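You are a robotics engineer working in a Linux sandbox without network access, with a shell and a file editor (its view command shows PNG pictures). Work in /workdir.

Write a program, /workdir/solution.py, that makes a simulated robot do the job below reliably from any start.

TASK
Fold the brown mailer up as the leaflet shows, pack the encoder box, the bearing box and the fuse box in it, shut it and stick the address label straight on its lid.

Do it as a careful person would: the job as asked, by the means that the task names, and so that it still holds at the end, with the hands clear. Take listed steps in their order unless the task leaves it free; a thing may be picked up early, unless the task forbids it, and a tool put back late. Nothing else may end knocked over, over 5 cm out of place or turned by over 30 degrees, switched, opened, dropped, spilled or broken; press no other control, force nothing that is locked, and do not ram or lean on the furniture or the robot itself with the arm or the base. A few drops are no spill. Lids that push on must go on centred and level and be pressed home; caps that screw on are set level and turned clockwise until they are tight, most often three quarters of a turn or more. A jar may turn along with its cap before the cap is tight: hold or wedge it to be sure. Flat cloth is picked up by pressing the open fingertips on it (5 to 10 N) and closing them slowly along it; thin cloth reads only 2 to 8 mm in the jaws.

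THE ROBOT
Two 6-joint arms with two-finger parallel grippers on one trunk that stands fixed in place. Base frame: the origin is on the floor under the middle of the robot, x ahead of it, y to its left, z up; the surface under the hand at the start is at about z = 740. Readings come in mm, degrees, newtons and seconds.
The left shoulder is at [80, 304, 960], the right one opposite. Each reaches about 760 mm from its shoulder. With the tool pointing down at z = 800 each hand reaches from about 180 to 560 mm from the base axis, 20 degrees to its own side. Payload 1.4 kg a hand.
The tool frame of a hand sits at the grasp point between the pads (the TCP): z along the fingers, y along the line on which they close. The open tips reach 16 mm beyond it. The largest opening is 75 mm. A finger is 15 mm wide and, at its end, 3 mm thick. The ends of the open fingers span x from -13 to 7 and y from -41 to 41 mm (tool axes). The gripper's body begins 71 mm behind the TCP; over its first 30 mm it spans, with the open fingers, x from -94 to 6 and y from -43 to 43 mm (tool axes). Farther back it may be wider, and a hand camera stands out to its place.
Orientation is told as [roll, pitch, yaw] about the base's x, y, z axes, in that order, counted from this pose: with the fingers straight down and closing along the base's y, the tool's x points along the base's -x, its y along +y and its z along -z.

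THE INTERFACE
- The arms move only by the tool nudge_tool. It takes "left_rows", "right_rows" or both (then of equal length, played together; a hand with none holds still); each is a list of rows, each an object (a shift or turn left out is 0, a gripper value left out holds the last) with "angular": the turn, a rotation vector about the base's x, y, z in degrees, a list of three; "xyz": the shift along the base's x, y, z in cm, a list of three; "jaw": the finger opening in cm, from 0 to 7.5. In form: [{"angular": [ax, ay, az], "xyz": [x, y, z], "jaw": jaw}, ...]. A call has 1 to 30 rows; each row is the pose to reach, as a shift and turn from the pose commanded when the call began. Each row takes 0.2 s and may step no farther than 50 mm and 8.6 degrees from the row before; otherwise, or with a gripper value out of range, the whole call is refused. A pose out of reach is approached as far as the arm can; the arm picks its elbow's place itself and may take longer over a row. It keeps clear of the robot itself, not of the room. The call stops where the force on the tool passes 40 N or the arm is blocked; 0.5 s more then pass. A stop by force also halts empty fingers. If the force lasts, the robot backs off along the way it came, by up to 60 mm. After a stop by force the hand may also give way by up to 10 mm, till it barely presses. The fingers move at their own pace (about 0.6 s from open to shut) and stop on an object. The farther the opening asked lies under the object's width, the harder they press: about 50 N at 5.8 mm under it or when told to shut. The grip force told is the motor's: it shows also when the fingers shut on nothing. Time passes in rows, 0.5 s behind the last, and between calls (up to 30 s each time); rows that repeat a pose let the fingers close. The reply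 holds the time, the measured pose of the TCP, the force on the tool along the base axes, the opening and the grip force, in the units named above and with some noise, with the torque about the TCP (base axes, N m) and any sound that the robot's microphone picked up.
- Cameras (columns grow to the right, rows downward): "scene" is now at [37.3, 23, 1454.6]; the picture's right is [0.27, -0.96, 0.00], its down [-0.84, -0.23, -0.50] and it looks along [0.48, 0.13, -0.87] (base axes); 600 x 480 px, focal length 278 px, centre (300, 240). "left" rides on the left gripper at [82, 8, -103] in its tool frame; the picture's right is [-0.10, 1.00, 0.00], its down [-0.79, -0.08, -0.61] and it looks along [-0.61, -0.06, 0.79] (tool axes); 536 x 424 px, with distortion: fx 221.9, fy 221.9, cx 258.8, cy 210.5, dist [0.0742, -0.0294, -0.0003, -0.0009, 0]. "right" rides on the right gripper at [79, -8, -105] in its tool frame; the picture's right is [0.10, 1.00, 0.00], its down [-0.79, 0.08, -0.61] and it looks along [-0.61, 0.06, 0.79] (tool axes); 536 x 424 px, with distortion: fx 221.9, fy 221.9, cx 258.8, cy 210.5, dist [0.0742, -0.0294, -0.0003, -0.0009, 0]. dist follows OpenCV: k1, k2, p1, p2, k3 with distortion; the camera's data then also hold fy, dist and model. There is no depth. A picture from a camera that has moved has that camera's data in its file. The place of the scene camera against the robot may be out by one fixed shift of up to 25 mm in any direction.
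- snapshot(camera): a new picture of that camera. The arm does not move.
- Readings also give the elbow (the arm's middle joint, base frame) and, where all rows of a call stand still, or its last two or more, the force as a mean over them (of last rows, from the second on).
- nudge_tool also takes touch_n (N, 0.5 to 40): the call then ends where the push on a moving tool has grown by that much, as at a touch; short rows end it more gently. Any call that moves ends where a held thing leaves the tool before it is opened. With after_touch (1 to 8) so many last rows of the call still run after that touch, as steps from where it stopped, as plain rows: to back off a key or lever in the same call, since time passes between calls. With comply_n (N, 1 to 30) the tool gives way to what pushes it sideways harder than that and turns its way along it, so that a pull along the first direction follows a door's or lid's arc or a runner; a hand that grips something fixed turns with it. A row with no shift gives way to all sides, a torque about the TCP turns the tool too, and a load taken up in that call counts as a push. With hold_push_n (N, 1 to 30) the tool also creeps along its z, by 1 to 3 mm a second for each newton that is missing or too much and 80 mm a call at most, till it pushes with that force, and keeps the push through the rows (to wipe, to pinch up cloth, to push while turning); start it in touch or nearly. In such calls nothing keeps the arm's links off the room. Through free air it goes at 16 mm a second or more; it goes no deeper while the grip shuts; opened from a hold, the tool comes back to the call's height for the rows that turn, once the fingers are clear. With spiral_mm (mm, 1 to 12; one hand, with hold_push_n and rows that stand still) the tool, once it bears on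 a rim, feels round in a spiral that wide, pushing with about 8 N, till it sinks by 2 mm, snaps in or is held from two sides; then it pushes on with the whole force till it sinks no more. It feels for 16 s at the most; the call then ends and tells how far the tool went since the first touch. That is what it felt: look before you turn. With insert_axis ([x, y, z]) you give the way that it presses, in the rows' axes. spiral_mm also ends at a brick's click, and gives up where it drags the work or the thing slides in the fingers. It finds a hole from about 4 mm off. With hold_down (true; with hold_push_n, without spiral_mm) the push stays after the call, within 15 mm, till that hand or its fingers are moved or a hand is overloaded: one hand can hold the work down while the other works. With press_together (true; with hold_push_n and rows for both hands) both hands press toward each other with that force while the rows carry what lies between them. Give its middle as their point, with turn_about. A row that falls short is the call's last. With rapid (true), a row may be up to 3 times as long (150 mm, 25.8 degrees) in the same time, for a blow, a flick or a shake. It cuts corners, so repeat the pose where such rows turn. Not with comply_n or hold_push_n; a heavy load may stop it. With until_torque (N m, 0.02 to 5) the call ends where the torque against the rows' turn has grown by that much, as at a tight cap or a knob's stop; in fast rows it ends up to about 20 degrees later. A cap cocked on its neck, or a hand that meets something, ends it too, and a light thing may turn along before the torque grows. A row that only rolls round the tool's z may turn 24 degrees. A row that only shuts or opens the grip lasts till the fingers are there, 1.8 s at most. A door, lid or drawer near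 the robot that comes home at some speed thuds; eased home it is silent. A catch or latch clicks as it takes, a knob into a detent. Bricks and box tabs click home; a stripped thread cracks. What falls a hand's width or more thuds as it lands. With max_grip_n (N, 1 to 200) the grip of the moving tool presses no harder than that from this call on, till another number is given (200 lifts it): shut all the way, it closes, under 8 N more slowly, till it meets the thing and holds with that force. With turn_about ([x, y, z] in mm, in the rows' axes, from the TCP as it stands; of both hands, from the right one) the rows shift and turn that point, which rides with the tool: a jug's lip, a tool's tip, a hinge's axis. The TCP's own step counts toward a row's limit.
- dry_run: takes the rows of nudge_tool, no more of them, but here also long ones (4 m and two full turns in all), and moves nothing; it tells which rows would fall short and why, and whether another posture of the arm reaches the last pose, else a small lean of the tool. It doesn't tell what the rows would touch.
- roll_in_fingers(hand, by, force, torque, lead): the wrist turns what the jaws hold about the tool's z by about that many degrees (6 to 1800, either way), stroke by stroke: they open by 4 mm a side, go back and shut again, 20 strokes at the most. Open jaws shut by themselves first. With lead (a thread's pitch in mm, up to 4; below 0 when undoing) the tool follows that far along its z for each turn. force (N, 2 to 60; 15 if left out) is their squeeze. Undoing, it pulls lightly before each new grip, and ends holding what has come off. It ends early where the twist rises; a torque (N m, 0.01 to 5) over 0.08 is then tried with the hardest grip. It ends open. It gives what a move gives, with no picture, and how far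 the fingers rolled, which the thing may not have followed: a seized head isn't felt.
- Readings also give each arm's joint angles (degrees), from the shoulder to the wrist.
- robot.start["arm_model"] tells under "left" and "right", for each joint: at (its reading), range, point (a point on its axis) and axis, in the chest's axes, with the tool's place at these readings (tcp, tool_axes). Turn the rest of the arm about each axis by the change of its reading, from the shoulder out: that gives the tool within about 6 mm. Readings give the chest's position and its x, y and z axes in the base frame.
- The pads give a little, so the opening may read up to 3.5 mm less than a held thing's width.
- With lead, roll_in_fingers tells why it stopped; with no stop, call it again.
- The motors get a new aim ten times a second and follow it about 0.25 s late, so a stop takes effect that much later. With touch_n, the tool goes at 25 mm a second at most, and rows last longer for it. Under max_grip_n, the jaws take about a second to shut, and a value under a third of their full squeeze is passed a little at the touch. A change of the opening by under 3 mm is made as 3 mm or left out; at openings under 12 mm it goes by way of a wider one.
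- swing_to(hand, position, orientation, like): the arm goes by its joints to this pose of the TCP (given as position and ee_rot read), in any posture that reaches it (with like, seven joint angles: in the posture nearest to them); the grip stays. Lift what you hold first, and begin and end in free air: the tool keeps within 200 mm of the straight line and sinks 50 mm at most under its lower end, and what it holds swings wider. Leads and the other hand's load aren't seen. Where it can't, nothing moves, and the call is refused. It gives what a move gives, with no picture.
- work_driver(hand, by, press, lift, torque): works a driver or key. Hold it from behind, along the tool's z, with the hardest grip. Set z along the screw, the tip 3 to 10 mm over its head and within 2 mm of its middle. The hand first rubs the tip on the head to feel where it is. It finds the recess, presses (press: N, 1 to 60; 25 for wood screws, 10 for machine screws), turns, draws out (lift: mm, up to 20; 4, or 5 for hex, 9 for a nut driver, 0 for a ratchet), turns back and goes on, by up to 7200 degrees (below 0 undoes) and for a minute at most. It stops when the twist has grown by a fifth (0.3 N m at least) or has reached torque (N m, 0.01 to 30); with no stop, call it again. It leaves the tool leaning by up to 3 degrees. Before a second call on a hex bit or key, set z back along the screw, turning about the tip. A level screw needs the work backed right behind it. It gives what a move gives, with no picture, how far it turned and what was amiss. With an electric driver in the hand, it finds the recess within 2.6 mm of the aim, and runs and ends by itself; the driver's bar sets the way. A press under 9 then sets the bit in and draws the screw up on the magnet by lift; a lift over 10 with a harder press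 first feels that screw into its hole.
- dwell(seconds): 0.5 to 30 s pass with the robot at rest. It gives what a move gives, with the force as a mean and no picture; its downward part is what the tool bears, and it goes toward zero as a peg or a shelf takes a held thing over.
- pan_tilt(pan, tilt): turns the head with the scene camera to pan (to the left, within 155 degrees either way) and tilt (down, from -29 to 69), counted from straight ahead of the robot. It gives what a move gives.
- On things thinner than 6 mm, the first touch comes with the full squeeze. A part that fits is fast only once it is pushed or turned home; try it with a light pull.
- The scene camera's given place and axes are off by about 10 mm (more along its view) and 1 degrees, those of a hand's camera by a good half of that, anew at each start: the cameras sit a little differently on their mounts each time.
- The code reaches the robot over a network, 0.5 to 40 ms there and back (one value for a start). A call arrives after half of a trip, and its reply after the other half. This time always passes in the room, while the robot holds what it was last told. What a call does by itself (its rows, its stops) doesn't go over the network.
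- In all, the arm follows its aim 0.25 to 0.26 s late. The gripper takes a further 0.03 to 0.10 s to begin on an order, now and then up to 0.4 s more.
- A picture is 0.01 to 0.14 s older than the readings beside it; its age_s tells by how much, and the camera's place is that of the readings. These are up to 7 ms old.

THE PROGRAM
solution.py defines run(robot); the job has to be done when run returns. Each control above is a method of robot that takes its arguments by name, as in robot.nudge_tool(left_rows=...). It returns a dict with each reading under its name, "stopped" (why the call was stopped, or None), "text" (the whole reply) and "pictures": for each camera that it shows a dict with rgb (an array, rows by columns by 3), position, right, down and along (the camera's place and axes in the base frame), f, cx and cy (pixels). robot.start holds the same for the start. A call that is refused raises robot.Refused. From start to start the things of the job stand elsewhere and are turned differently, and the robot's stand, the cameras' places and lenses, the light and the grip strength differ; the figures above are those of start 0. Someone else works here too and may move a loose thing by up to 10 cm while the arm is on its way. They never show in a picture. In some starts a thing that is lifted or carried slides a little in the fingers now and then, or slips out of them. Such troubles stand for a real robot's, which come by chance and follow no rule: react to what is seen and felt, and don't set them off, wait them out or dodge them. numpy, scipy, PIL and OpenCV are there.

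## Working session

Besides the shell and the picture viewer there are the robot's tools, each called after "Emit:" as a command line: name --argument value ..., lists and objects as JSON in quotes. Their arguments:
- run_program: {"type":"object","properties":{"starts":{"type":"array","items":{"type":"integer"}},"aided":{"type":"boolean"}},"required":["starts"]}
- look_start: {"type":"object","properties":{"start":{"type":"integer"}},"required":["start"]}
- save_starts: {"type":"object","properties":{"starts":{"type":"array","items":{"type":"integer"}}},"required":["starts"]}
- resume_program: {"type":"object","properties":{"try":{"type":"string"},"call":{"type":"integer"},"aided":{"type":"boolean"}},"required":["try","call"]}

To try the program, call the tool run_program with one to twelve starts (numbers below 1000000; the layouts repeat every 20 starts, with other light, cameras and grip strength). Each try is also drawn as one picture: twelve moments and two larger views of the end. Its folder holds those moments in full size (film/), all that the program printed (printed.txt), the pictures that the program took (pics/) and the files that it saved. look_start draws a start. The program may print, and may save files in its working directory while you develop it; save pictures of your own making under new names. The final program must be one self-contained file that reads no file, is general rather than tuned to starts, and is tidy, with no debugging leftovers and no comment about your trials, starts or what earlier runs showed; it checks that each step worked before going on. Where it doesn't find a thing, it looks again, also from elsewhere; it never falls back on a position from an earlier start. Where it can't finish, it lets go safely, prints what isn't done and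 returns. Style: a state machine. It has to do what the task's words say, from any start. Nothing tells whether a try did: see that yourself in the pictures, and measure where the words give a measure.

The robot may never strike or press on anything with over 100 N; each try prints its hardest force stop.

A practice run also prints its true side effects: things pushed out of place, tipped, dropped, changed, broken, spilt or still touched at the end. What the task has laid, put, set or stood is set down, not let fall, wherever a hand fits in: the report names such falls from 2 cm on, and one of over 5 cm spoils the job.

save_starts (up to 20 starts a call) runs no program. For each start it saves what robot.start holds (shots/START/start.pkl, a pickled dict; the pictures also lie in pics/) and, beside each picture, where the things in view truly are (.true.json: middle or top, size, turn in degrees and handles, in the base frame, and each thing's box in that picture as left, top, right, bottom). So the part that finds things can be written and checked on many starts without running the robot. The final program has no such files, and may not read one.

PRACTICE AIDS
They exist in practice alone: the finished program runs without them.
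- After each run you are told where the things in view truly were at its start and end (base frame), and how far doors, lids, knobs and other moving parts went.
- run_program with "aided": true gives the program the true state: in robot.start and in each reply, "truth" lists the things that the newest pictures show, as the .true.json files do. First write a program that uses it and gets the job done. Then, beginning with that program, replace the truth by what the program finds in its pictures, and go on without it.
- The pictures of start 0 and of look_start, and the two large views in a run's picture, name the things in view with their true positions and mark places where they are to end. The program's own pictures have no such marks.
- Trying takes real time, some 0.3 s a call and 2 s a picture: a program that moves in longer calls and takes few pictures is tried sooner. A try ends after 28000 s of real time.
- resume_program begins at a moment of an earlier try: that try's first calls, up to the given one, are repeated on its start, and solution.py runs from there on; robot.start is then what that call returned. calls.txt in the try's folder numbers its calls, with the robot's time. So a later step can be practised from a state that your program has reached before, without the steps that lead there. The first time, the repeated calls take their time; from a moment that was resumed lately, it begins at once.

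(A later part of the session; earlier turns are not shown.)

```bash
cd /workdir && ls && cat mk.sh p.sh && wc -l src/*.py expbase.py && cat src/a_geom.py src/b_motion.py
```

```text
__pycache__
cal1.pkl
cal1.py
cal2.py
cal3.pkl
cal3.py
cal4.py
cal5.py
cam.py
exp.py
expbase.py
fit0.py
kin.py
lib0.py
mk.sh
old
p.sh
pics
runs
shots
solution.py
src
start0
t1.py
t2.py
v
vt.py
#!/bin/bash
cd /workdir; cat src/[a-z]_*.py src/dev.py expbase.py ${1:-exp.py} > solution.py; python3 -m py_compile solution.py
#!/bin/bash
# p.sh [n lines] : printed text of the newest run without the holder's column
d=$(ls -d runs/*|tail -1); sed -E "s/\| ${H:-r} tip[^|]*//" $d/printed.txt | head -${1:-100}
  158 src/a_geom.py
  187 src/b_motion.py
   89 src/c_camera.py
  172 src/d_mailer.py
   44 src/dev.py
  142 src/e_fit.py
  154 expbase.py
  946 total
import copy

import cv2
import numpy as np
from scipy.optimize import least_squares
from scipy.spatial.transform import Rotation

X, Y, Z = np.eye(3)
SIDES = ("left", "right")


# ------------------------------------------------------------------ geometry

def unit(v):
    v = np.asarray(v, float)
    return v / np.linalg.norm(v, axis=-1, keepdims=True)


def turn(rotvec):
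    """Matrix of a rotation vector in degrees."""
    return cv2.Rodrigues(np.radians(np.asarray(rotvec, float)))[0]


def rotvec(R):
    return Rotation.from_matrix(R).as_rotvec(degrees=True)


def wrap(deg, period=360.0):
    return (deg + period / 2) % period - period / 2


def cosd(deg):
    return np.cos(np.radians(deg))


def sind(deg):
    return np.sin(np.radians(deg))


class Pose:
    """A rigid frame: origin p (mm) and axes R (columns)."""

    def __init__(self, p=(0, 0, 0), R=np.eye(3)):
        self.p = np.array(p, float)
        self.R = np.array(R, float)

    def __mul__(self, other):
        return Pose(self.p + self.R @ other.p, self.R @ other.R)

    def __call__(self, points):
        return np.asarray(points, float) @ self.R.T + self.p

    def inv(self):
        return Pose(-self.R.T @ self.p, self.R.T)

    def shifted(self, shift):
        return Pose(self.p + shift, self.R)

    def nudged(self, six):
        return Pose(self.p + six[:3], turn(six[3:6]) @ self.R)

    def minus(self, other):
        return np.r_[self.p - other.p, rotvec(self.R @ other.R.T)]

    def toward(self, other, share):
        return self.nudged(other.minus(self) * share)

    @property
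    def yaw(self):
        return np.degrees(np.arctan2(self.R[1, 0], self.R[0, 0]))


def flat_pose(x, y, z, yaw):
    return Pose((x, y, z), turn(Z * yaw))


FINGERS_DOWN = np.diag([-1.0, 1.0, -1.0])


def from_rpy(rpy):
    return Rotation.from_euler("xyz", rpy, degrees=True).as_matrix() @ FINGERS_DOWN


def tool_axes(along, camera_side):
    """Tool axes with the fingers along one direction and the camera toward another."""
    z = unit(along)
    y = unit(np.cross(z, camera_side))
    return np.column_stack([np.cross(y, z), y, z])


# ---------------------------------------------------------------- kinematics

JOINT_MIN = np.array([-148, -88, 15, -88, 2, -118.0])
JOINT_MAX = np.array([173, 118, 175, 88, 178, 118.0])
UPPER_ARM, FOREARM, WRIST = 264.0, np.array([245.0, 0, 60]), 74.0
WRIST_TO_TCP = np.array([44.0, 0, 166.3])
TOOL_AT_ZERO = np.array([[0, 0, 1], [0, 1, 0], [-1, 0, 0.0]])


class Linkage:
    """One arm's kinematics; joint angles in degrees as the robot reads them."""

    def __init__(self, side):
        self.sign = 1 if side == "right" else -1
        self.root = np.array([60.0, -300.0 * self.sign, 960.0])

    def chain(self, q):
        """The tool's pose, and a point and the axis of each joint."""
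        s = self.sign
        R1 = turn(Z * s * q[0])
        R2 = R1 @ turn(Y * q[1])
        R3 = R2 @ turn(Y * (q[2] - 90))
        R4 = R3 @ turn(Y * q[3])
        R5 = R4 @ turn(Z * s * (90 - q[4]))
        R = R5 @ turn(X * s * q[5]) @ TOOL_AT_ZERO
        shoulder = self.root + 20 * R1[:, 0]
        elbow = shoulder + UPPER_ARM * R2[:, 2]
        bend = elbow + R3 @ FOREARM
        wrist = bend + WRIST * R4[:, 0]
        points = np.array([self.root, shoulder, elbow, bend, wrist, wrist])
        axes = np.array([s * Z, R1[:, 1], R1[:, 1], R1[:, 1], -s * R4[:, 2], s * R5[:, 0]])
        return Pose(wrist + R @ WRIST_TO_TCP, R), points, axes

    def forward(self, q):
        return self.chain(q)[0]

    def inverse(self, pose):
        """Joint angles for a pose; beyond reach the elbow's angle comes out under its limit."""
        d = pose.p - pose.R @ WRIST_TO_TCP - self.root
        azimuth = np.degrees(np.arctan2(d[1], d[0]))
        R = turn(-Z * azimuth) @ pose.R
        swing = np.degrees(np.arcsin(np.clip(R[1, 2], -1, 1)))
        pitch = wrap(np.degrees(np.arctan2(-R[2, 2], R[0, 2])) - 90) + 90
        out = np.hypot(d[0], d[1]) - 20 - WRIST * cosd(pitch)
        up = d[2] + WRIST * sind(pitch)
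        fore = np.linalg.norm(FOREARM)
        c = (out ** 2 + up ** 2 - UPPER_ARM ** 2 - fore ** 2) / (2 * UPPER_ARM * fore)
        bend = np.arccos(np.clip(c, -1, 1))
        q2 = np.degrees(np.arctan2(out, up) - np.arctan2(fore * np.sin(bend), UPPER_ARM + fore * np.cos(bend)))
        q3 = np.degrees(bend + np.arctan2(FOREARM[2], FOREARM[0]))
        M = (turn(Y * pitch) @ turn(Z * swing)).T @ R
        roll = np.degrees(np.arctan2(M[1, 0], -M[2, 0]))
        s = self.sign
        return np.array([s * azimuth, q2, q3 - 100 * max(c - 1, 0), pitch - q2 - q3 + 90, 90 - s * swing, s * roll])

    def jacobian(self, q):
        """Metres of the TCP per radian of each joint."""
        pose, points, axes = self.chain(q)
        return np.cross(axes, (pose.p - points) / 1000).T


def hand_parts(width):
    """The hand as convex clouds of points in its tool's axes: two fingers, body, wrist and camera."""
    block = lambda xs, ys, zs: np.array([(x, y, z) for x in xs for y in ys for z in zs], float)
    finger = np.vstack([block((-9, 7), (0, 3), (16,)), block((-32, 7), (0, 6), (-14,)), block((-75, 7), (0, 25), (-53, -70))])
    return [(finger + Y * width / 2) * [1, s, 1] for s in (-1, 1)] + [
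        block((-94, -44, 8), (-55, 0, 55), (-60, -101)), block((-80, -8), (-36, 36), (-101, -200)),
        block((60, 110), (-30, 30), (-90, -135))]

# -------------------------------------------------------------------- motion

PLAY = np.array([0.42, 0.6, 0.95, 1.27, 1.03, 0.82])     # degrees by which friction holds each joint back
PLAY_PER_LOAD = np.array([0.0, 0.1, 0.0, 0.0, 0.0, 0.0])
DROOP = np.array([0.0, -0.25, -0.08, 0.0, 0.0, 0.0])
STIFFNESS = np.array([80.0, 80, 80, 10, 10, 10])         # N m per radian
BACKLASH = np.array([0.18, 0.01, 0.0, 0.02, 0.06, 0.03])
FLEX = 0.07                                              # the links' give, as a share of the motors'
SAG = np.array([0.0, 0.06, 0.03, 0.35, 0.5, 0.1])        # degrees per N m of the arm's own weight
MASSES = np.array([1.5, 1.0, 0.45, 0.4, 0.75])
ROW_MM, ROW_DEG, MAX_ROWS = 48.0, 8.3, 30

# What calibration finds for each arm: joint offsets, the shift and turn of its root, those of its camera.
USUAL_ERRORS = np.r_[np.zeros(10), -0.93, np.zeros(7)]
ERROR_SPREAD = np.r_[1, 0.4, 0.4, 4, 2, 4, 15, 8, 8, 0.25, 0.25, 0.25, 5, 5, 5, 0.5, 0.5, 0.5]


class Step:
    """One row of a hand's path: true pose, opening (mm) and the force (N) to press with."""

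    def __init__(self, pose, jaw=None, push=None):
        self.pose, self.jaw, self.push = pose, jaw, np.zeros(3) if push is None else push


class Arm:
    def __init__(self, side, reading):
        self.side = side
        self.link = Linkage(side)
        self.errors = USUAL_ERRORS.copy()
        self.read(reading)
        self.command = self.link.forward(self.q)
        self.mount = self.command.inv() * View(reading["pictures"][side]).pose
        self.cast = None
        self.heading = np.zeros(6)
        self.goal = self.pose
        self.jaw = self.width

    def read(self, reading):
        get = lambda name: reading[f"{self.side}_{name}"]
        self.q = self.link.inverse(Pose(get("position"), from_rpy(get("ee_rot"))))
        self.force = np.array(get("ft_force"))
        self.width = get("grip_width")
        self.squeeze = get("gripper_force")

    def weight(self, q):
        """The torque (N m) of the arm's own weight at each joint."""
        pose, points, axes = self.link.chain(q)
        centres = np.vstack([(points[1:5] + points[2:]) / 2, pose([-35, 0, -95])])
        torques = np.cross((centres - points[:, None]) / 1000, -9.81 * Z) @ axes[..., None]
        return np.triu(torques[..., 0], -1) @ MASSES

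    def root(self, errors):
        R = turn(errors[9:12])
        return Pose(self.link.root + errors[6:9] - R @ self.link.root, R)

    def tool(self, joints, errors):
        return self.root(errors) * self.link.forward(joints + errors[:6])

    def camera(self, joints, errors):
        return self.tool(joints, errors) * self.mount.nudged(errors[12:])

    @property
    def joints(self):
        """The joint readings with what the gears and links give way."""
        lead = self.link.inverse(self.command) - self.q
        return self.q + SAG * self.weight(self.q) - BACKLASH * np.clip(lead / PLAY, -1, 1) - FLEX * lead

    @property
    def pose(self):
        return self.tool(self.joints, self.errors)

    def joints_for(self, pose):
        q = self.link.inverse(self.root(self.errors).inv() * pose) - self.errors[:6]
        return q - SAG * self.weight(q)

    def margin(self, pose):
        """Degrees left to the nearest joint limit; below zero the pose is out of reach."""
        q = self.joints_for(pose)
        return min((q - JOINT_MIN).min(), (JOINT_MAX - q).min())

    def solids(self):
        """The hand and the forearm as convex clouds of points."""
        pose, points = self.pose, self.link.chain(self.q)[1]
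        cube = np.array([(x, y, z) for x in (-1, 1) for y in (-1, 1) for z in (-1, 1)]) * 42
        links = [np.vstack([a + cube, b + cube]) for a, b in zip(points[1:4], points[2:5])]
        return [pose(part) for part in hand_parts(self.width)] + links

    def commands(self, steps):
        """Poses to command so that the joints, held back by friction, follow the steps."""
        q, poses = self.q.copy(), []
        for step in steps:
            wanted = self.joints_for(step.pose)
            moving = np.abs(wanted - q) > 0.2
            self.heading = np.where(moving, np.sign(wanted - q), 0.7 * self.heading)
            q = np.where(moving, wanted, q)
            torque = self.link.jacobian(wanted).T @ step.push
            play = PLAY + PLAY_PER_LOAD * np.abs(torque - self.weight(wanted))
            aim = wanted + DROOP + self.heading * BACKLASH + (1 + FLEX) * (self.heading * play + np.degrees(torque / STIFFNESS))
            poses.append(self.link.forward(np.clip(aim, JOINT_MIN + 0.5, JOINT_MAX - 0.5)))
        return poses


def line(start, end, mm=40.0, deg=7.0, jaw=None, push=None):
    """Steps along a straight line."""
    d = end.minus(start)
    n = int(max(1, np.ceil(np.linalg.norm(d[:3]) / mm), np.ceil(np.linalg.norm(d[3:]) / deg)))
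    return [Step(start.nudged(d * (i + 1) / n), jaw, push) for i in range(n)]


class Rig:
    """Both arms, moved by true poses."""

    def __init__(self, robot):
        self.robot = robot
        self.arms = {side: Arm(side, robot.start) for side in SIDES}
        self.left, self.right = self.arms["left"], self.arms["right"]
        self.reply = robot.start

    def take(self, reply):
        self.reply = reply
        for arm in self.arms.values():
            arm.read(reply)

    def play(self, paths, settle=0, **options):
        """Runs {arm: steps} together, the shorter path waiting at its end, then rests for some rows."""
        count = max(len(steps) for steps in paths.values()) + settle
        tracks = {}
        for arm, steps in paths.items():
            aims = list(zip(arm.commands(steps), (step.jaw for step in steps)))
            tracks[arm] = [(arm.command, None)] + aims + aims[-1:] * (count - len(steps))
            arm.goal = steps[-1].pose
        rows = []
        for i in range(count):
            gaps = [track[i + 1][0].minus(track[i][0]) for track in tracks.values()]
            parts = int(max(max(np.linalg.norm(g[:3]) / ROW_MM, np.linalg.norm(g[3:]) / ROW_DEG) for g in gaps)) + 1
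            for k in range(1, parts + 1):
                rows.append({arm: (track[i][0].toward(track[i + 1][0], k / parts), track[i + 1][1])
                             for arm, track in tracks.items()})
        for first in range(0, len(rows), MAX_ROWS):
            if not self.send(rows[first:first + MAX_ROWS], options):
                return False
        return True

    def send(self, rows, options):
        arguments = dict(options)
        for arm in rows[0]:
            sent = arguments[f"{arm.side}_rows"] = []
            for row in rows:
                pose, jaw = row[arm]
                d = pose.minus(arm.command)
                sent.append({"xyz": (d[:3] / 10).tolist(), "angular": d[3:].tolist()})
                if jaw is not None:
                    sent[-1]["jaw"] = jaw / 10
                    arm.jaw = jaw
        self.take(self.robot.nudge_tool(**arguments))
        whole = not self.reply["stopped"] and "short" not in self.reply["text"]
        for arm in rows[0]:
            arm.command = rows[-1][arm][0] if whole else arm.link.forward(arm.q)
            if not whole:
                arm.goal = arm.pose
        if not whole:
            print("call cut short:", self.reply["stopped"], [t for t in self.reply["text"].split("\n") if "short" in t])
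        return whole

    def resync(self, arm):
        """After a stop the robot sets its own command: finds it again by rocking the joints in free air."""
        middle, misses = arm.link.inverse(arm.command), []
        for sway in (-2.5, 2.5):
            aim = middle + sway * np.array([0.5, -0.8, 1, -1, 1, 1])
            halfway = arm.command.toward(arm.link.forward(aim), 0.5)
            self.send([{arm: (pose, None)} for pose in [halfway] + [arm.link.forward(aim)] * 3], {})
            misses.append(arm.q + DROOP - aim)
        arm.command = arm.link.forward(aim + np.mean(misses, 0))
        arm.goal = arm.pose

    def go(self, arm, pose, settle=0, **how):
        return self.play({arm: line(arm.goal, pose, **how)}, settle)

    def look(self, arm):
        """A picture from a hand's camera, placed by the calibration, with the arms masked out."""
        view = View(self.robot.snapshot(camera=arm.side)["pictures"][arm.side], arm.cast)
        view.pose, view.joints = arm.camera(arm.joints, arm.errors), arm.joints
        for other in self.arms.values():
            for solid in other.solids()[:3 if other is arm else None]:
                view.hide(solid, 5)
        return view
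```

```bash
cd /workdir && cat expbase.py src/dev.py
```

```text
TIP=np.array([1.,0,16])
def hand(M,at,along,cam,ref=TIP):
    R=M.R@tool_axes(along,cam); return Pose(M(at)-R@ref,R)
def quick_cal(rig,blank):
    park={a:Pose([330,-a.link.sign*330,930],from_rpy([0,-10,0])) for a in rig.arms.values()}
    rig.play({a:line(a.goal,park[a]) for a in park}); S=[]
    for a in park:
        s=-a.link.sign
        for yaw,tx,ty,d in ((0,0,0,290),(-45,0,-25,230),(-100,15,0,290),(-90,-30,-15,200),(-20,-35,0,230),(30,0,-15,260),(0,-10,10,190)):
            R=turn([tx*s,ty,0])@turn(Z*s*yaw)@FINGERS_DOWN
            cam=blank.pose([0,30,0])-R@unit([-.3,0,.95])*d; P=Pose(cam-R@[82,0,-103],R)
            P.p[2]=max(P.p[2],815)
            while a.margin(P)<4: P=Pose(P.p+unit(a.link.root-P.p)*[3,3,0],turn(np.cross(P.R[:,2],unit((P.p-a.link.root)*[1,1,0])))@P.R)
            rig.go(a,P,settle=2); v=rig.look(a); v.doubt=np.array([12.]*3+[4.]*3); S.append(Sighting(a,v,blank))
        rig.go(a,park[a],settle=0)
        a.cast=float(np.median([x.view.cast for x in S if x.arm is a]))
    print([x.agreeing for x in S])
    B,e=calibrate(list(park),[x for x in S if x.agreeing>70],blank); print('cal',B.place,e)
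    for a in park: print(a.errors)
    return B
def to_truth(rig,B,M):
    """re-gauges the calibration so that the blank lies where the truth says"""
    G=M*B.pose.inv()
    for a in rig.arms.values():
        T=G*a.root(a.errors); a.errors[9:12]=rotvec(T.R); a.errors[6:9]=T(a.link.root)-a.link.root; a.goal=a.pose
def show(rig,tag,M=None,cam=None):
    o=rig.robot.snapshot(camera=cam) if cam else rig.robot.last
    s=f'[{rig.robot.n}] {tag}: '
    for a in rig.arms.values():
        if a.pose.p[2]<900:
            P=a.pose; e=P.minus(a.goal); s+=f'{a.side[0]} tip{M.inv()(P(getattr(a,"ref",TIP)))} e{e[:3]@M.R} F{a.force@M.R} w{a.width:.0f} | '
    print(s+angles(o))

def touch(rig,arm,P,depth=7):
    """P: pose at which the tip should just touch. returns height error"""
    rig.play({arm:line(arm.goal,P.shifted(Z*6))+line(P.shifted(Z*6),P.shifted(-Z*depth),mm=5)},settle=1)
    dz=arm.pose.p[2]-P.p[2]
    if dz<-depth+4: rig.go(arm,P.shifted(-Z*(depth+6)),mm=4,settle=1); dz=arm.pose.p[2]-P.p[2]
    return dz+.3

def resume(robot):
    n,obj=restore(robot); robot=Counting(robot,n); obj[0].robot=robot; obj[0].take(robot.start)
    for a in obj[0].arms.values():
        if not hasattr(a,'heading'): a.heading=np.zeros(6)
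    return (robot,)+tuple(obj)

def fpose(M,at,out,tilt,cam,w,finger=1):
    """pose with the inner (finger=1) or outer (-1) pad's tip at `at`; tilt>0 leans the hand's top inward"""
    out=np.array(out,float); al=out*sind(tilt)-Z*cosd(tilt); y=tool_axes(al,cam)[:,1]
    inward=-out*cosd(tilt)-Z*sind(tilt)
    ref=TIP+Y*(w/2)*finger*np.sign(y@inward)
    return hand(M,at,al,cam,ref),ref
LOG=[]
_send=Rig.send
def _logged(self,rows,options):
    ok=_send(self,rows,options)
    if ok:
        for a in rows[0]: LOG.append((a.side,a.link.inverse(a.command),a.q.copy(),a.force.copy(),np.array(self.reply[a.side+'_ft_torque']),a.heading.copy(),a.goal.p.copy()))
        pickle.dump(LOG,open('log.pkl','wb'))
    return ok
Rig.send=_logged
def straddle(rig,arm,M,at,out,cam,T,w0=75,W=20,G=9):
    W=-Z*W; at=np.array(at,float)
    def P(at,t,w):
        p,arm.ref=fpose(M,at,out,t,cam,w); return p
    def tip():
        P(at,0,arm.width); return M.inv()(arm.pose(arm.ref))
    rig.play({arm:line(arm.goal,P(at+Z*30,0,w0),jaw=w0)},settle=2)
    rig.go(arm,P(at-Z*6,0,w0),mm=5,settle=1); at=tip(); rig.play({arm:[Step(P(at,0,w0),push=W*k) for k in (.4,.7,.7)]})
    rig.play({arm:[Step(arm.goal,jaw=0,push=W*.7)]*3},settle=4,max_grip_n=G)
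    w=arm.width; p=tip(); show(rig,'squeezed',M)
    rig.play({arm:[Step(P(p,t,w),push=W) for t in np.linspace(3,T,int(T/3.3))]},settle=1); show(rig,'tilt',M)
    rig.play({arm:[Step(P(p,T,w),jaw=min(75,w+10),push=W*.3)]*2+line(P(p,T,w),P(p+Z*45,T*.7,w),mm=15)},max_grip_n=200)
    arm.ref=TIP

def press(rig,arm,H,N=20,jaw=70,**k):
    rig.play({arm:line(arm.goal,H.shifted(Z*30),jaw=jaw)+line(H.shifted(Z*30),H.shifted(-Z*6),mm=9)+[Step(H.shifted(-Z*3),push=-Z*N)]},settle=1,**k)
def e2(a): return np.array([-cosd(a),sind(a)])
def chainP(t1,t2,r): return 73*e2(t1)+7*e2(t1+t2/2)+r*e2(t1+t2)
def retreat(rig,arm,d=90,**k):
    rig.go(arm,arm.goal.shifted(-arm.goal.R[:,2]*d),**k)
def crease(length,a): return 0.04*length*min(a,15)*(a>0)
def follow(rig,paths,rows=4,most=8,tag=None,M=None,keep=False,**k):
    n=max(map(len,paths.values()))
    for a in paths:
        if not keep: a.load=np.zeros(3)
    for first in range(0,n,rows):
        part={a:[Step(s.pose,s.jaw,a.load+s.push) for s in st[min(first,len(st)-1):first+rows]] for a,st in paths.items()}
        if not rig.play(part,settle=1,**k): return False
        for a in paths:
            q=a.joints_for(a.goal); give=np.degrees(a.link.jacobian(q).T/STIFFNESS[:,None])
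            a.load=a.load+0.7*np.linalg.lstsq(np.r_[give,0.1*np.eye(3)],np.r_[q-a.q,0,0,0],rcond=None)[0]
            a.load*=min(1,most/max(np.linalg.norm(a.load),1e-6))
        if tag: show(rig,f'{tag}{first+rows} load{list(paths)[0].load@M.R}',M)
    return True

PARK=lambda a:Pose([330,-a.link.sign*330,930],from_rpy([0,-10,0]))
def now(rig,place=None):
    """the mailer as it truly is"""
    o=rig.robot.last; t=truth(o); A=getattr(rig,'A',np.zeros(len(PANELS))); P=getattr(rig,'P',None)
    if 'brown mailer' in t: m=t['brown mailer']; P=[m['centre'][0],m['centre'][1],m['yaw']]
    for n,k in TRUE.items():
        if k in t: A[INDEX[n]]=t[k]['now']
    rig.A,rig.P=A,P; return Mailer(P,A)
TRUE={('wall',-1):'front wall',('wall',1):'back wall','lid':'lid','tuck':'tuck flap'}
for s_,n_ in((-1,'left'),(1,'right')): TRUE.update({('outer',s_):n_+' outer wall',('top',s_):n_+' wall top',('inner',s_):n_+' inner wall',('ear',s_,-1):n_+' front ear',('ear',s_,1):n_+' back ear',('wing',s_):n_+' lid wing'})
class Flap:
    def __init__(s,rig,arm,M,hinge,out,L,length,cam,jaw=60):
        s.rig,s.arm,s.M,s.hinge,s.out,s.L,s.length,s.cam,s.jaw=rig,arm,M,np.array(hinge,float),np.array(out,float),L,length,cam,jaw
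    def P(s,r,a,z=0,t=4,inw=0):
        p,s.arm.ref=fpose(s.M,s.hinge+r*(s.out*cosd(a)+Z*sind(a))+Z*z-s.out*inw,s.out,-t,s.cam,s.jaw,-1); return p
    def W(s,a,f,n): return s.M.R@(-s.out*(f*cosd(a)+n*sind(a))+Z*(n*cosd(a)-f*sind(a)))
    def crack(s,top=45,F=6):
        rig,arm,P,W,L,M=s.rig,s.arm,s.P,s.W,s.L,s.M; z0=-2.7
        rig.play({arm:line(arm.goal,P(L+5,0,50),jaw=s.jaw)+line(P(L+5,0,50),P(L+5,0,10),mm=20)},settle=1)
        rig.play({arm:line(arm.goal,P(L+5,0,z0),mm=5)+[Step(P(L+5,0,z0),push=W(0,0,-4))]},settle=1); show(rig,'down',M)
        rig.play({arm:[Step(P(L+2,0,z0),push=W(0,F*.5,-4)),Step(P(L,0,z0),push=W(0,F,-3)),Step(P(L,0,z0),push=W(0,F,-2)),Step(P(L,0,z0),push=W(0,F,-1))]},settle=1); show(rig,'edge',M)
        inw=np.clip((M.inv()(arm.pose(arm.ref))-s.hinge)@-s.out+L,-3,6)
        arc=lambda a:Step(P(L,a,z0*cosd(a),inw=inw),push=W(a,F,crease(s.length,a)/L))
        A=np.linspace(4,top,12)
        for i in (0,6): rig.play({arm:[arc(a) for a in A[i:i+6]]},settle=1); show(rig,f'lift{A[i+5]:.0f}',M)
        a=top*.6
        rig.play({arm:[Step(P(L,a,z0,inw=inw),push=W(a,F/3,0)),Step(P(L+10,a*.7,z0,inw=inw))]},settle=1); show(rig,'off',M)
    def raise_(s,a0,top,t=18,deep=12):
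        rig,arm,P,W,L,M=s.rig,s.arm,s.P,s.W,s.L,s.M
        d=min(deep,L*sind(a0)-1.5-0)
        def arc(a):
            k=np.interp(a+t,[80,105],[0,1])
            edge=P(L,a,-d*cosd(t)-1.5,t,inw=d*sind(t)-1.5*sind(a)); face=P(L-deep,a,-1.5*cosd(a),t,inw=-1.5*sind(a))
            return Step(edge.toward(face,k),push=W(a,2*(1-k),crease(s.length,a)/(L-deep*k)))
        S=arc(a0).pose
        rig.play({arm:line(arm.goal,S.shifted(M.R@s.out*9),mm=10,jaw=s.jaw)+line(S.shifted(M.R@s.out*9),S,mm=4)},settle=1); show(rig,'under',M)
        follow(rig,{arm:[arc(a) for a in np.linspace(a0+3,top,int((top-a0)/6))]},rows=5,tag='raise',M=M)

def pinch_wall(rig,arm,M,s,e,f0,t0,t1,a=26,h=35,grip=20):
    """e: -1 front, +1 back; tilt>0: hand's top toward the robot"""
    def P(phi,du=0):
        t=t0+e*(phi-f0)
        c=np.array([s*(85+du),e*(46.5+h*cosd(phi)-a*sind(phi)),-1.5+h*sind(phi)+a*cosd(phi)]); arm.ref=np.array([-1.,0,9])
        return hand(M,c,[0,sind(t),-cosd(t)],-Y,arm.ref)
    S=P(f0); top=f0+abs(t1-t0); A=P(f0,6); A=A.shifted(-A.R[:,2]*55)
    rig.play({arm:line(arm.goal,A,jaw=50)+line(A,P(f0,4),mm=15)+[Step(S)]},settle=1); show(rig,'over ear',M)
    rig.play({arm:[Step(S,jaw=0)]},settle=4,max_grip_n=grip); show(rig,'pinched',M)
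    follow(rig,{arm:[Step(P(f)) for f in np.linspace(f0+4,top,12)]},rows=6,tag='wall',M=M)
    rig.play({arm:[Step(arm.goal,jaw=30)]*3+line(arm.goal,arm.goal.shifted(-arm.goal.R[:,2]*60),mm=20)},settle=1,max_grip_n=200); show(rig,'free',M)
def curl(rig,arm,M,s,start,key,r=44):
    def step(t1,t2,t,w,share):
        a=t1+t2; b=max(a,96-t); p=chainP(t1,t2,71.4)-(71.4-r)*e2(b)-3*np.array([sind(b),cosd(b)]); n1=np.array([sind(t1),cosd(t1)])
        w=float(np.clip(w*(1-share)+share*((p@n1+1.5)/sind(t1+t)-1.5),0,75))
        P,arm.ref=fpose(M,[s*(88.2-p[0]),0,max(p[1]-1.5,2)],s*X,-t,-Y,w+3); return Step(P,jaw=w)
    key=np.array([(*start,key[0][2],0,0)]+key,float); S=step(*key[0]).pose; A=S.shifted(M.R@[s*30,0,2])
    rig.play({arm:line(arm.goal,A.shifted(Z*70+M.R@[s*20,0,0]),jaw=0)+line(A.shifted(Z*70+M.R@[s*20,0,0]),A,mm=25)+line(A,S,mm=10)},settle=1); show(rig,'behind',M)
    for k0,k1 in zip(key,key[1:]):
        rig.play({arm:[step(*(k0+(k1-k0)*x)) for x in np.arange(1,6)/5]},settle=1); show(rig,f'curl{k1}',M)

import pickle, os, glob
np.set_printoptions(precision=1, suppress=True, linewidth=200)
def truth(o): return {t['name'].replace('brown mailer ',''):t for t in o.get('truth',[])}
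def mailer_truth(o):
    t=truth(o)['brown mailer']; return flat_pose(t['centre'][0],t['centre'][1],743,t['yaw'])
def strip(o): return {k:v for k,v in o.items() if k not in('pictures',)}
SHORT={'front wall':'F','back wall':'B','lid':'Lid','tuck flap':'T'}
for s_ in SIDES:
    for a_,b_ in (('outer wall','o'),('wall top','t'),('inner wall','i'),('front ear','fe'),('back ear','be'),('lid wing','w')): SHORT[f'{s_} {a_}']=s_[0].upper()+b_
def angles(o):
    t=truth(o); m=t.get('brown mailer')
    return (f"M{[round(x) for x in m['centre']]} {m['yaw']:.0f} t{m['tilt']:.0f} " if m else '')+' '.join(f"{v}={t[k]['now']:.0f}" for k,v in SHORT.items() if k in t and abs(t[k]['now'])>0.6)
class Counting:
    def __init__(s,robot,n=0): s._r=robot; s.n=n; s.start=robot.start; s.Refused=robot.Refused; s.last=robot.start
    def __getattr__(s,name):
        f=getattr(s._r,name)
        def call(**k):
            s.n+=1; o=f(**k); s.last=o
            for ln in o['text'].split('\n'):
                if any(w in ln.lower() for w in('sound','click','thud','heard')): print('   SOUND',s.n,ln[:150])
            return o
        return call
def save(obj,rig,name):
    r=rig.robot; rig.robot=None; rep=rig.reply; rig.reply=strip(rep)
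    dump((r.n,r.last['clock'] if 'clock' in r.last else rep['clock'],rep['left_position'],rep['right_position'],obj),f'ck_{r.n}_{name}.pkl'); rig.robot=r; rig.reply=rep; print(f'== checkpoint {name}: call {r.n} t={rep["clock"]}')
class Pk(pickle.Pickler):
    def persistent_id(s,o): return o.__name__ if isinstance(o,type) and globals().get(o.__name__) is o and o.__module__==Pose.__module__ else None
class Unp(pickle.Unpickler):
    def persistent_load(s,n): return globals()[n]
def dump(o,f):
    with open(f,'wb') as h: Pk(h).dump(o)
def undump(f): return Unp(open(f,'rb')).load()
def restore(robot):
    """the newest checkpoint whose clock and hands match robot.start"""
    st=robot.start
    if st.get('clock',1)==0: return None
    best=None
    for f in sorted(glob.glob('/workdir/runs/*/ck_*.pkl'),key=os.path.getmtime,reverse=True)[:150]:
        try: n,t,l,r,obj=Unp(open(f,'rb')).load()
        except Exception: continue
        e=np.abs(np.r_[l,r]-np.r_[st['left_position'],st['right_position']]).max()+min(abs(st['clock']-t),5)
        if best is None or e<best[0]-.3: best=e,f,n,obj
    print('restored',best[1],round(best[0],1)); return best[2:]
```

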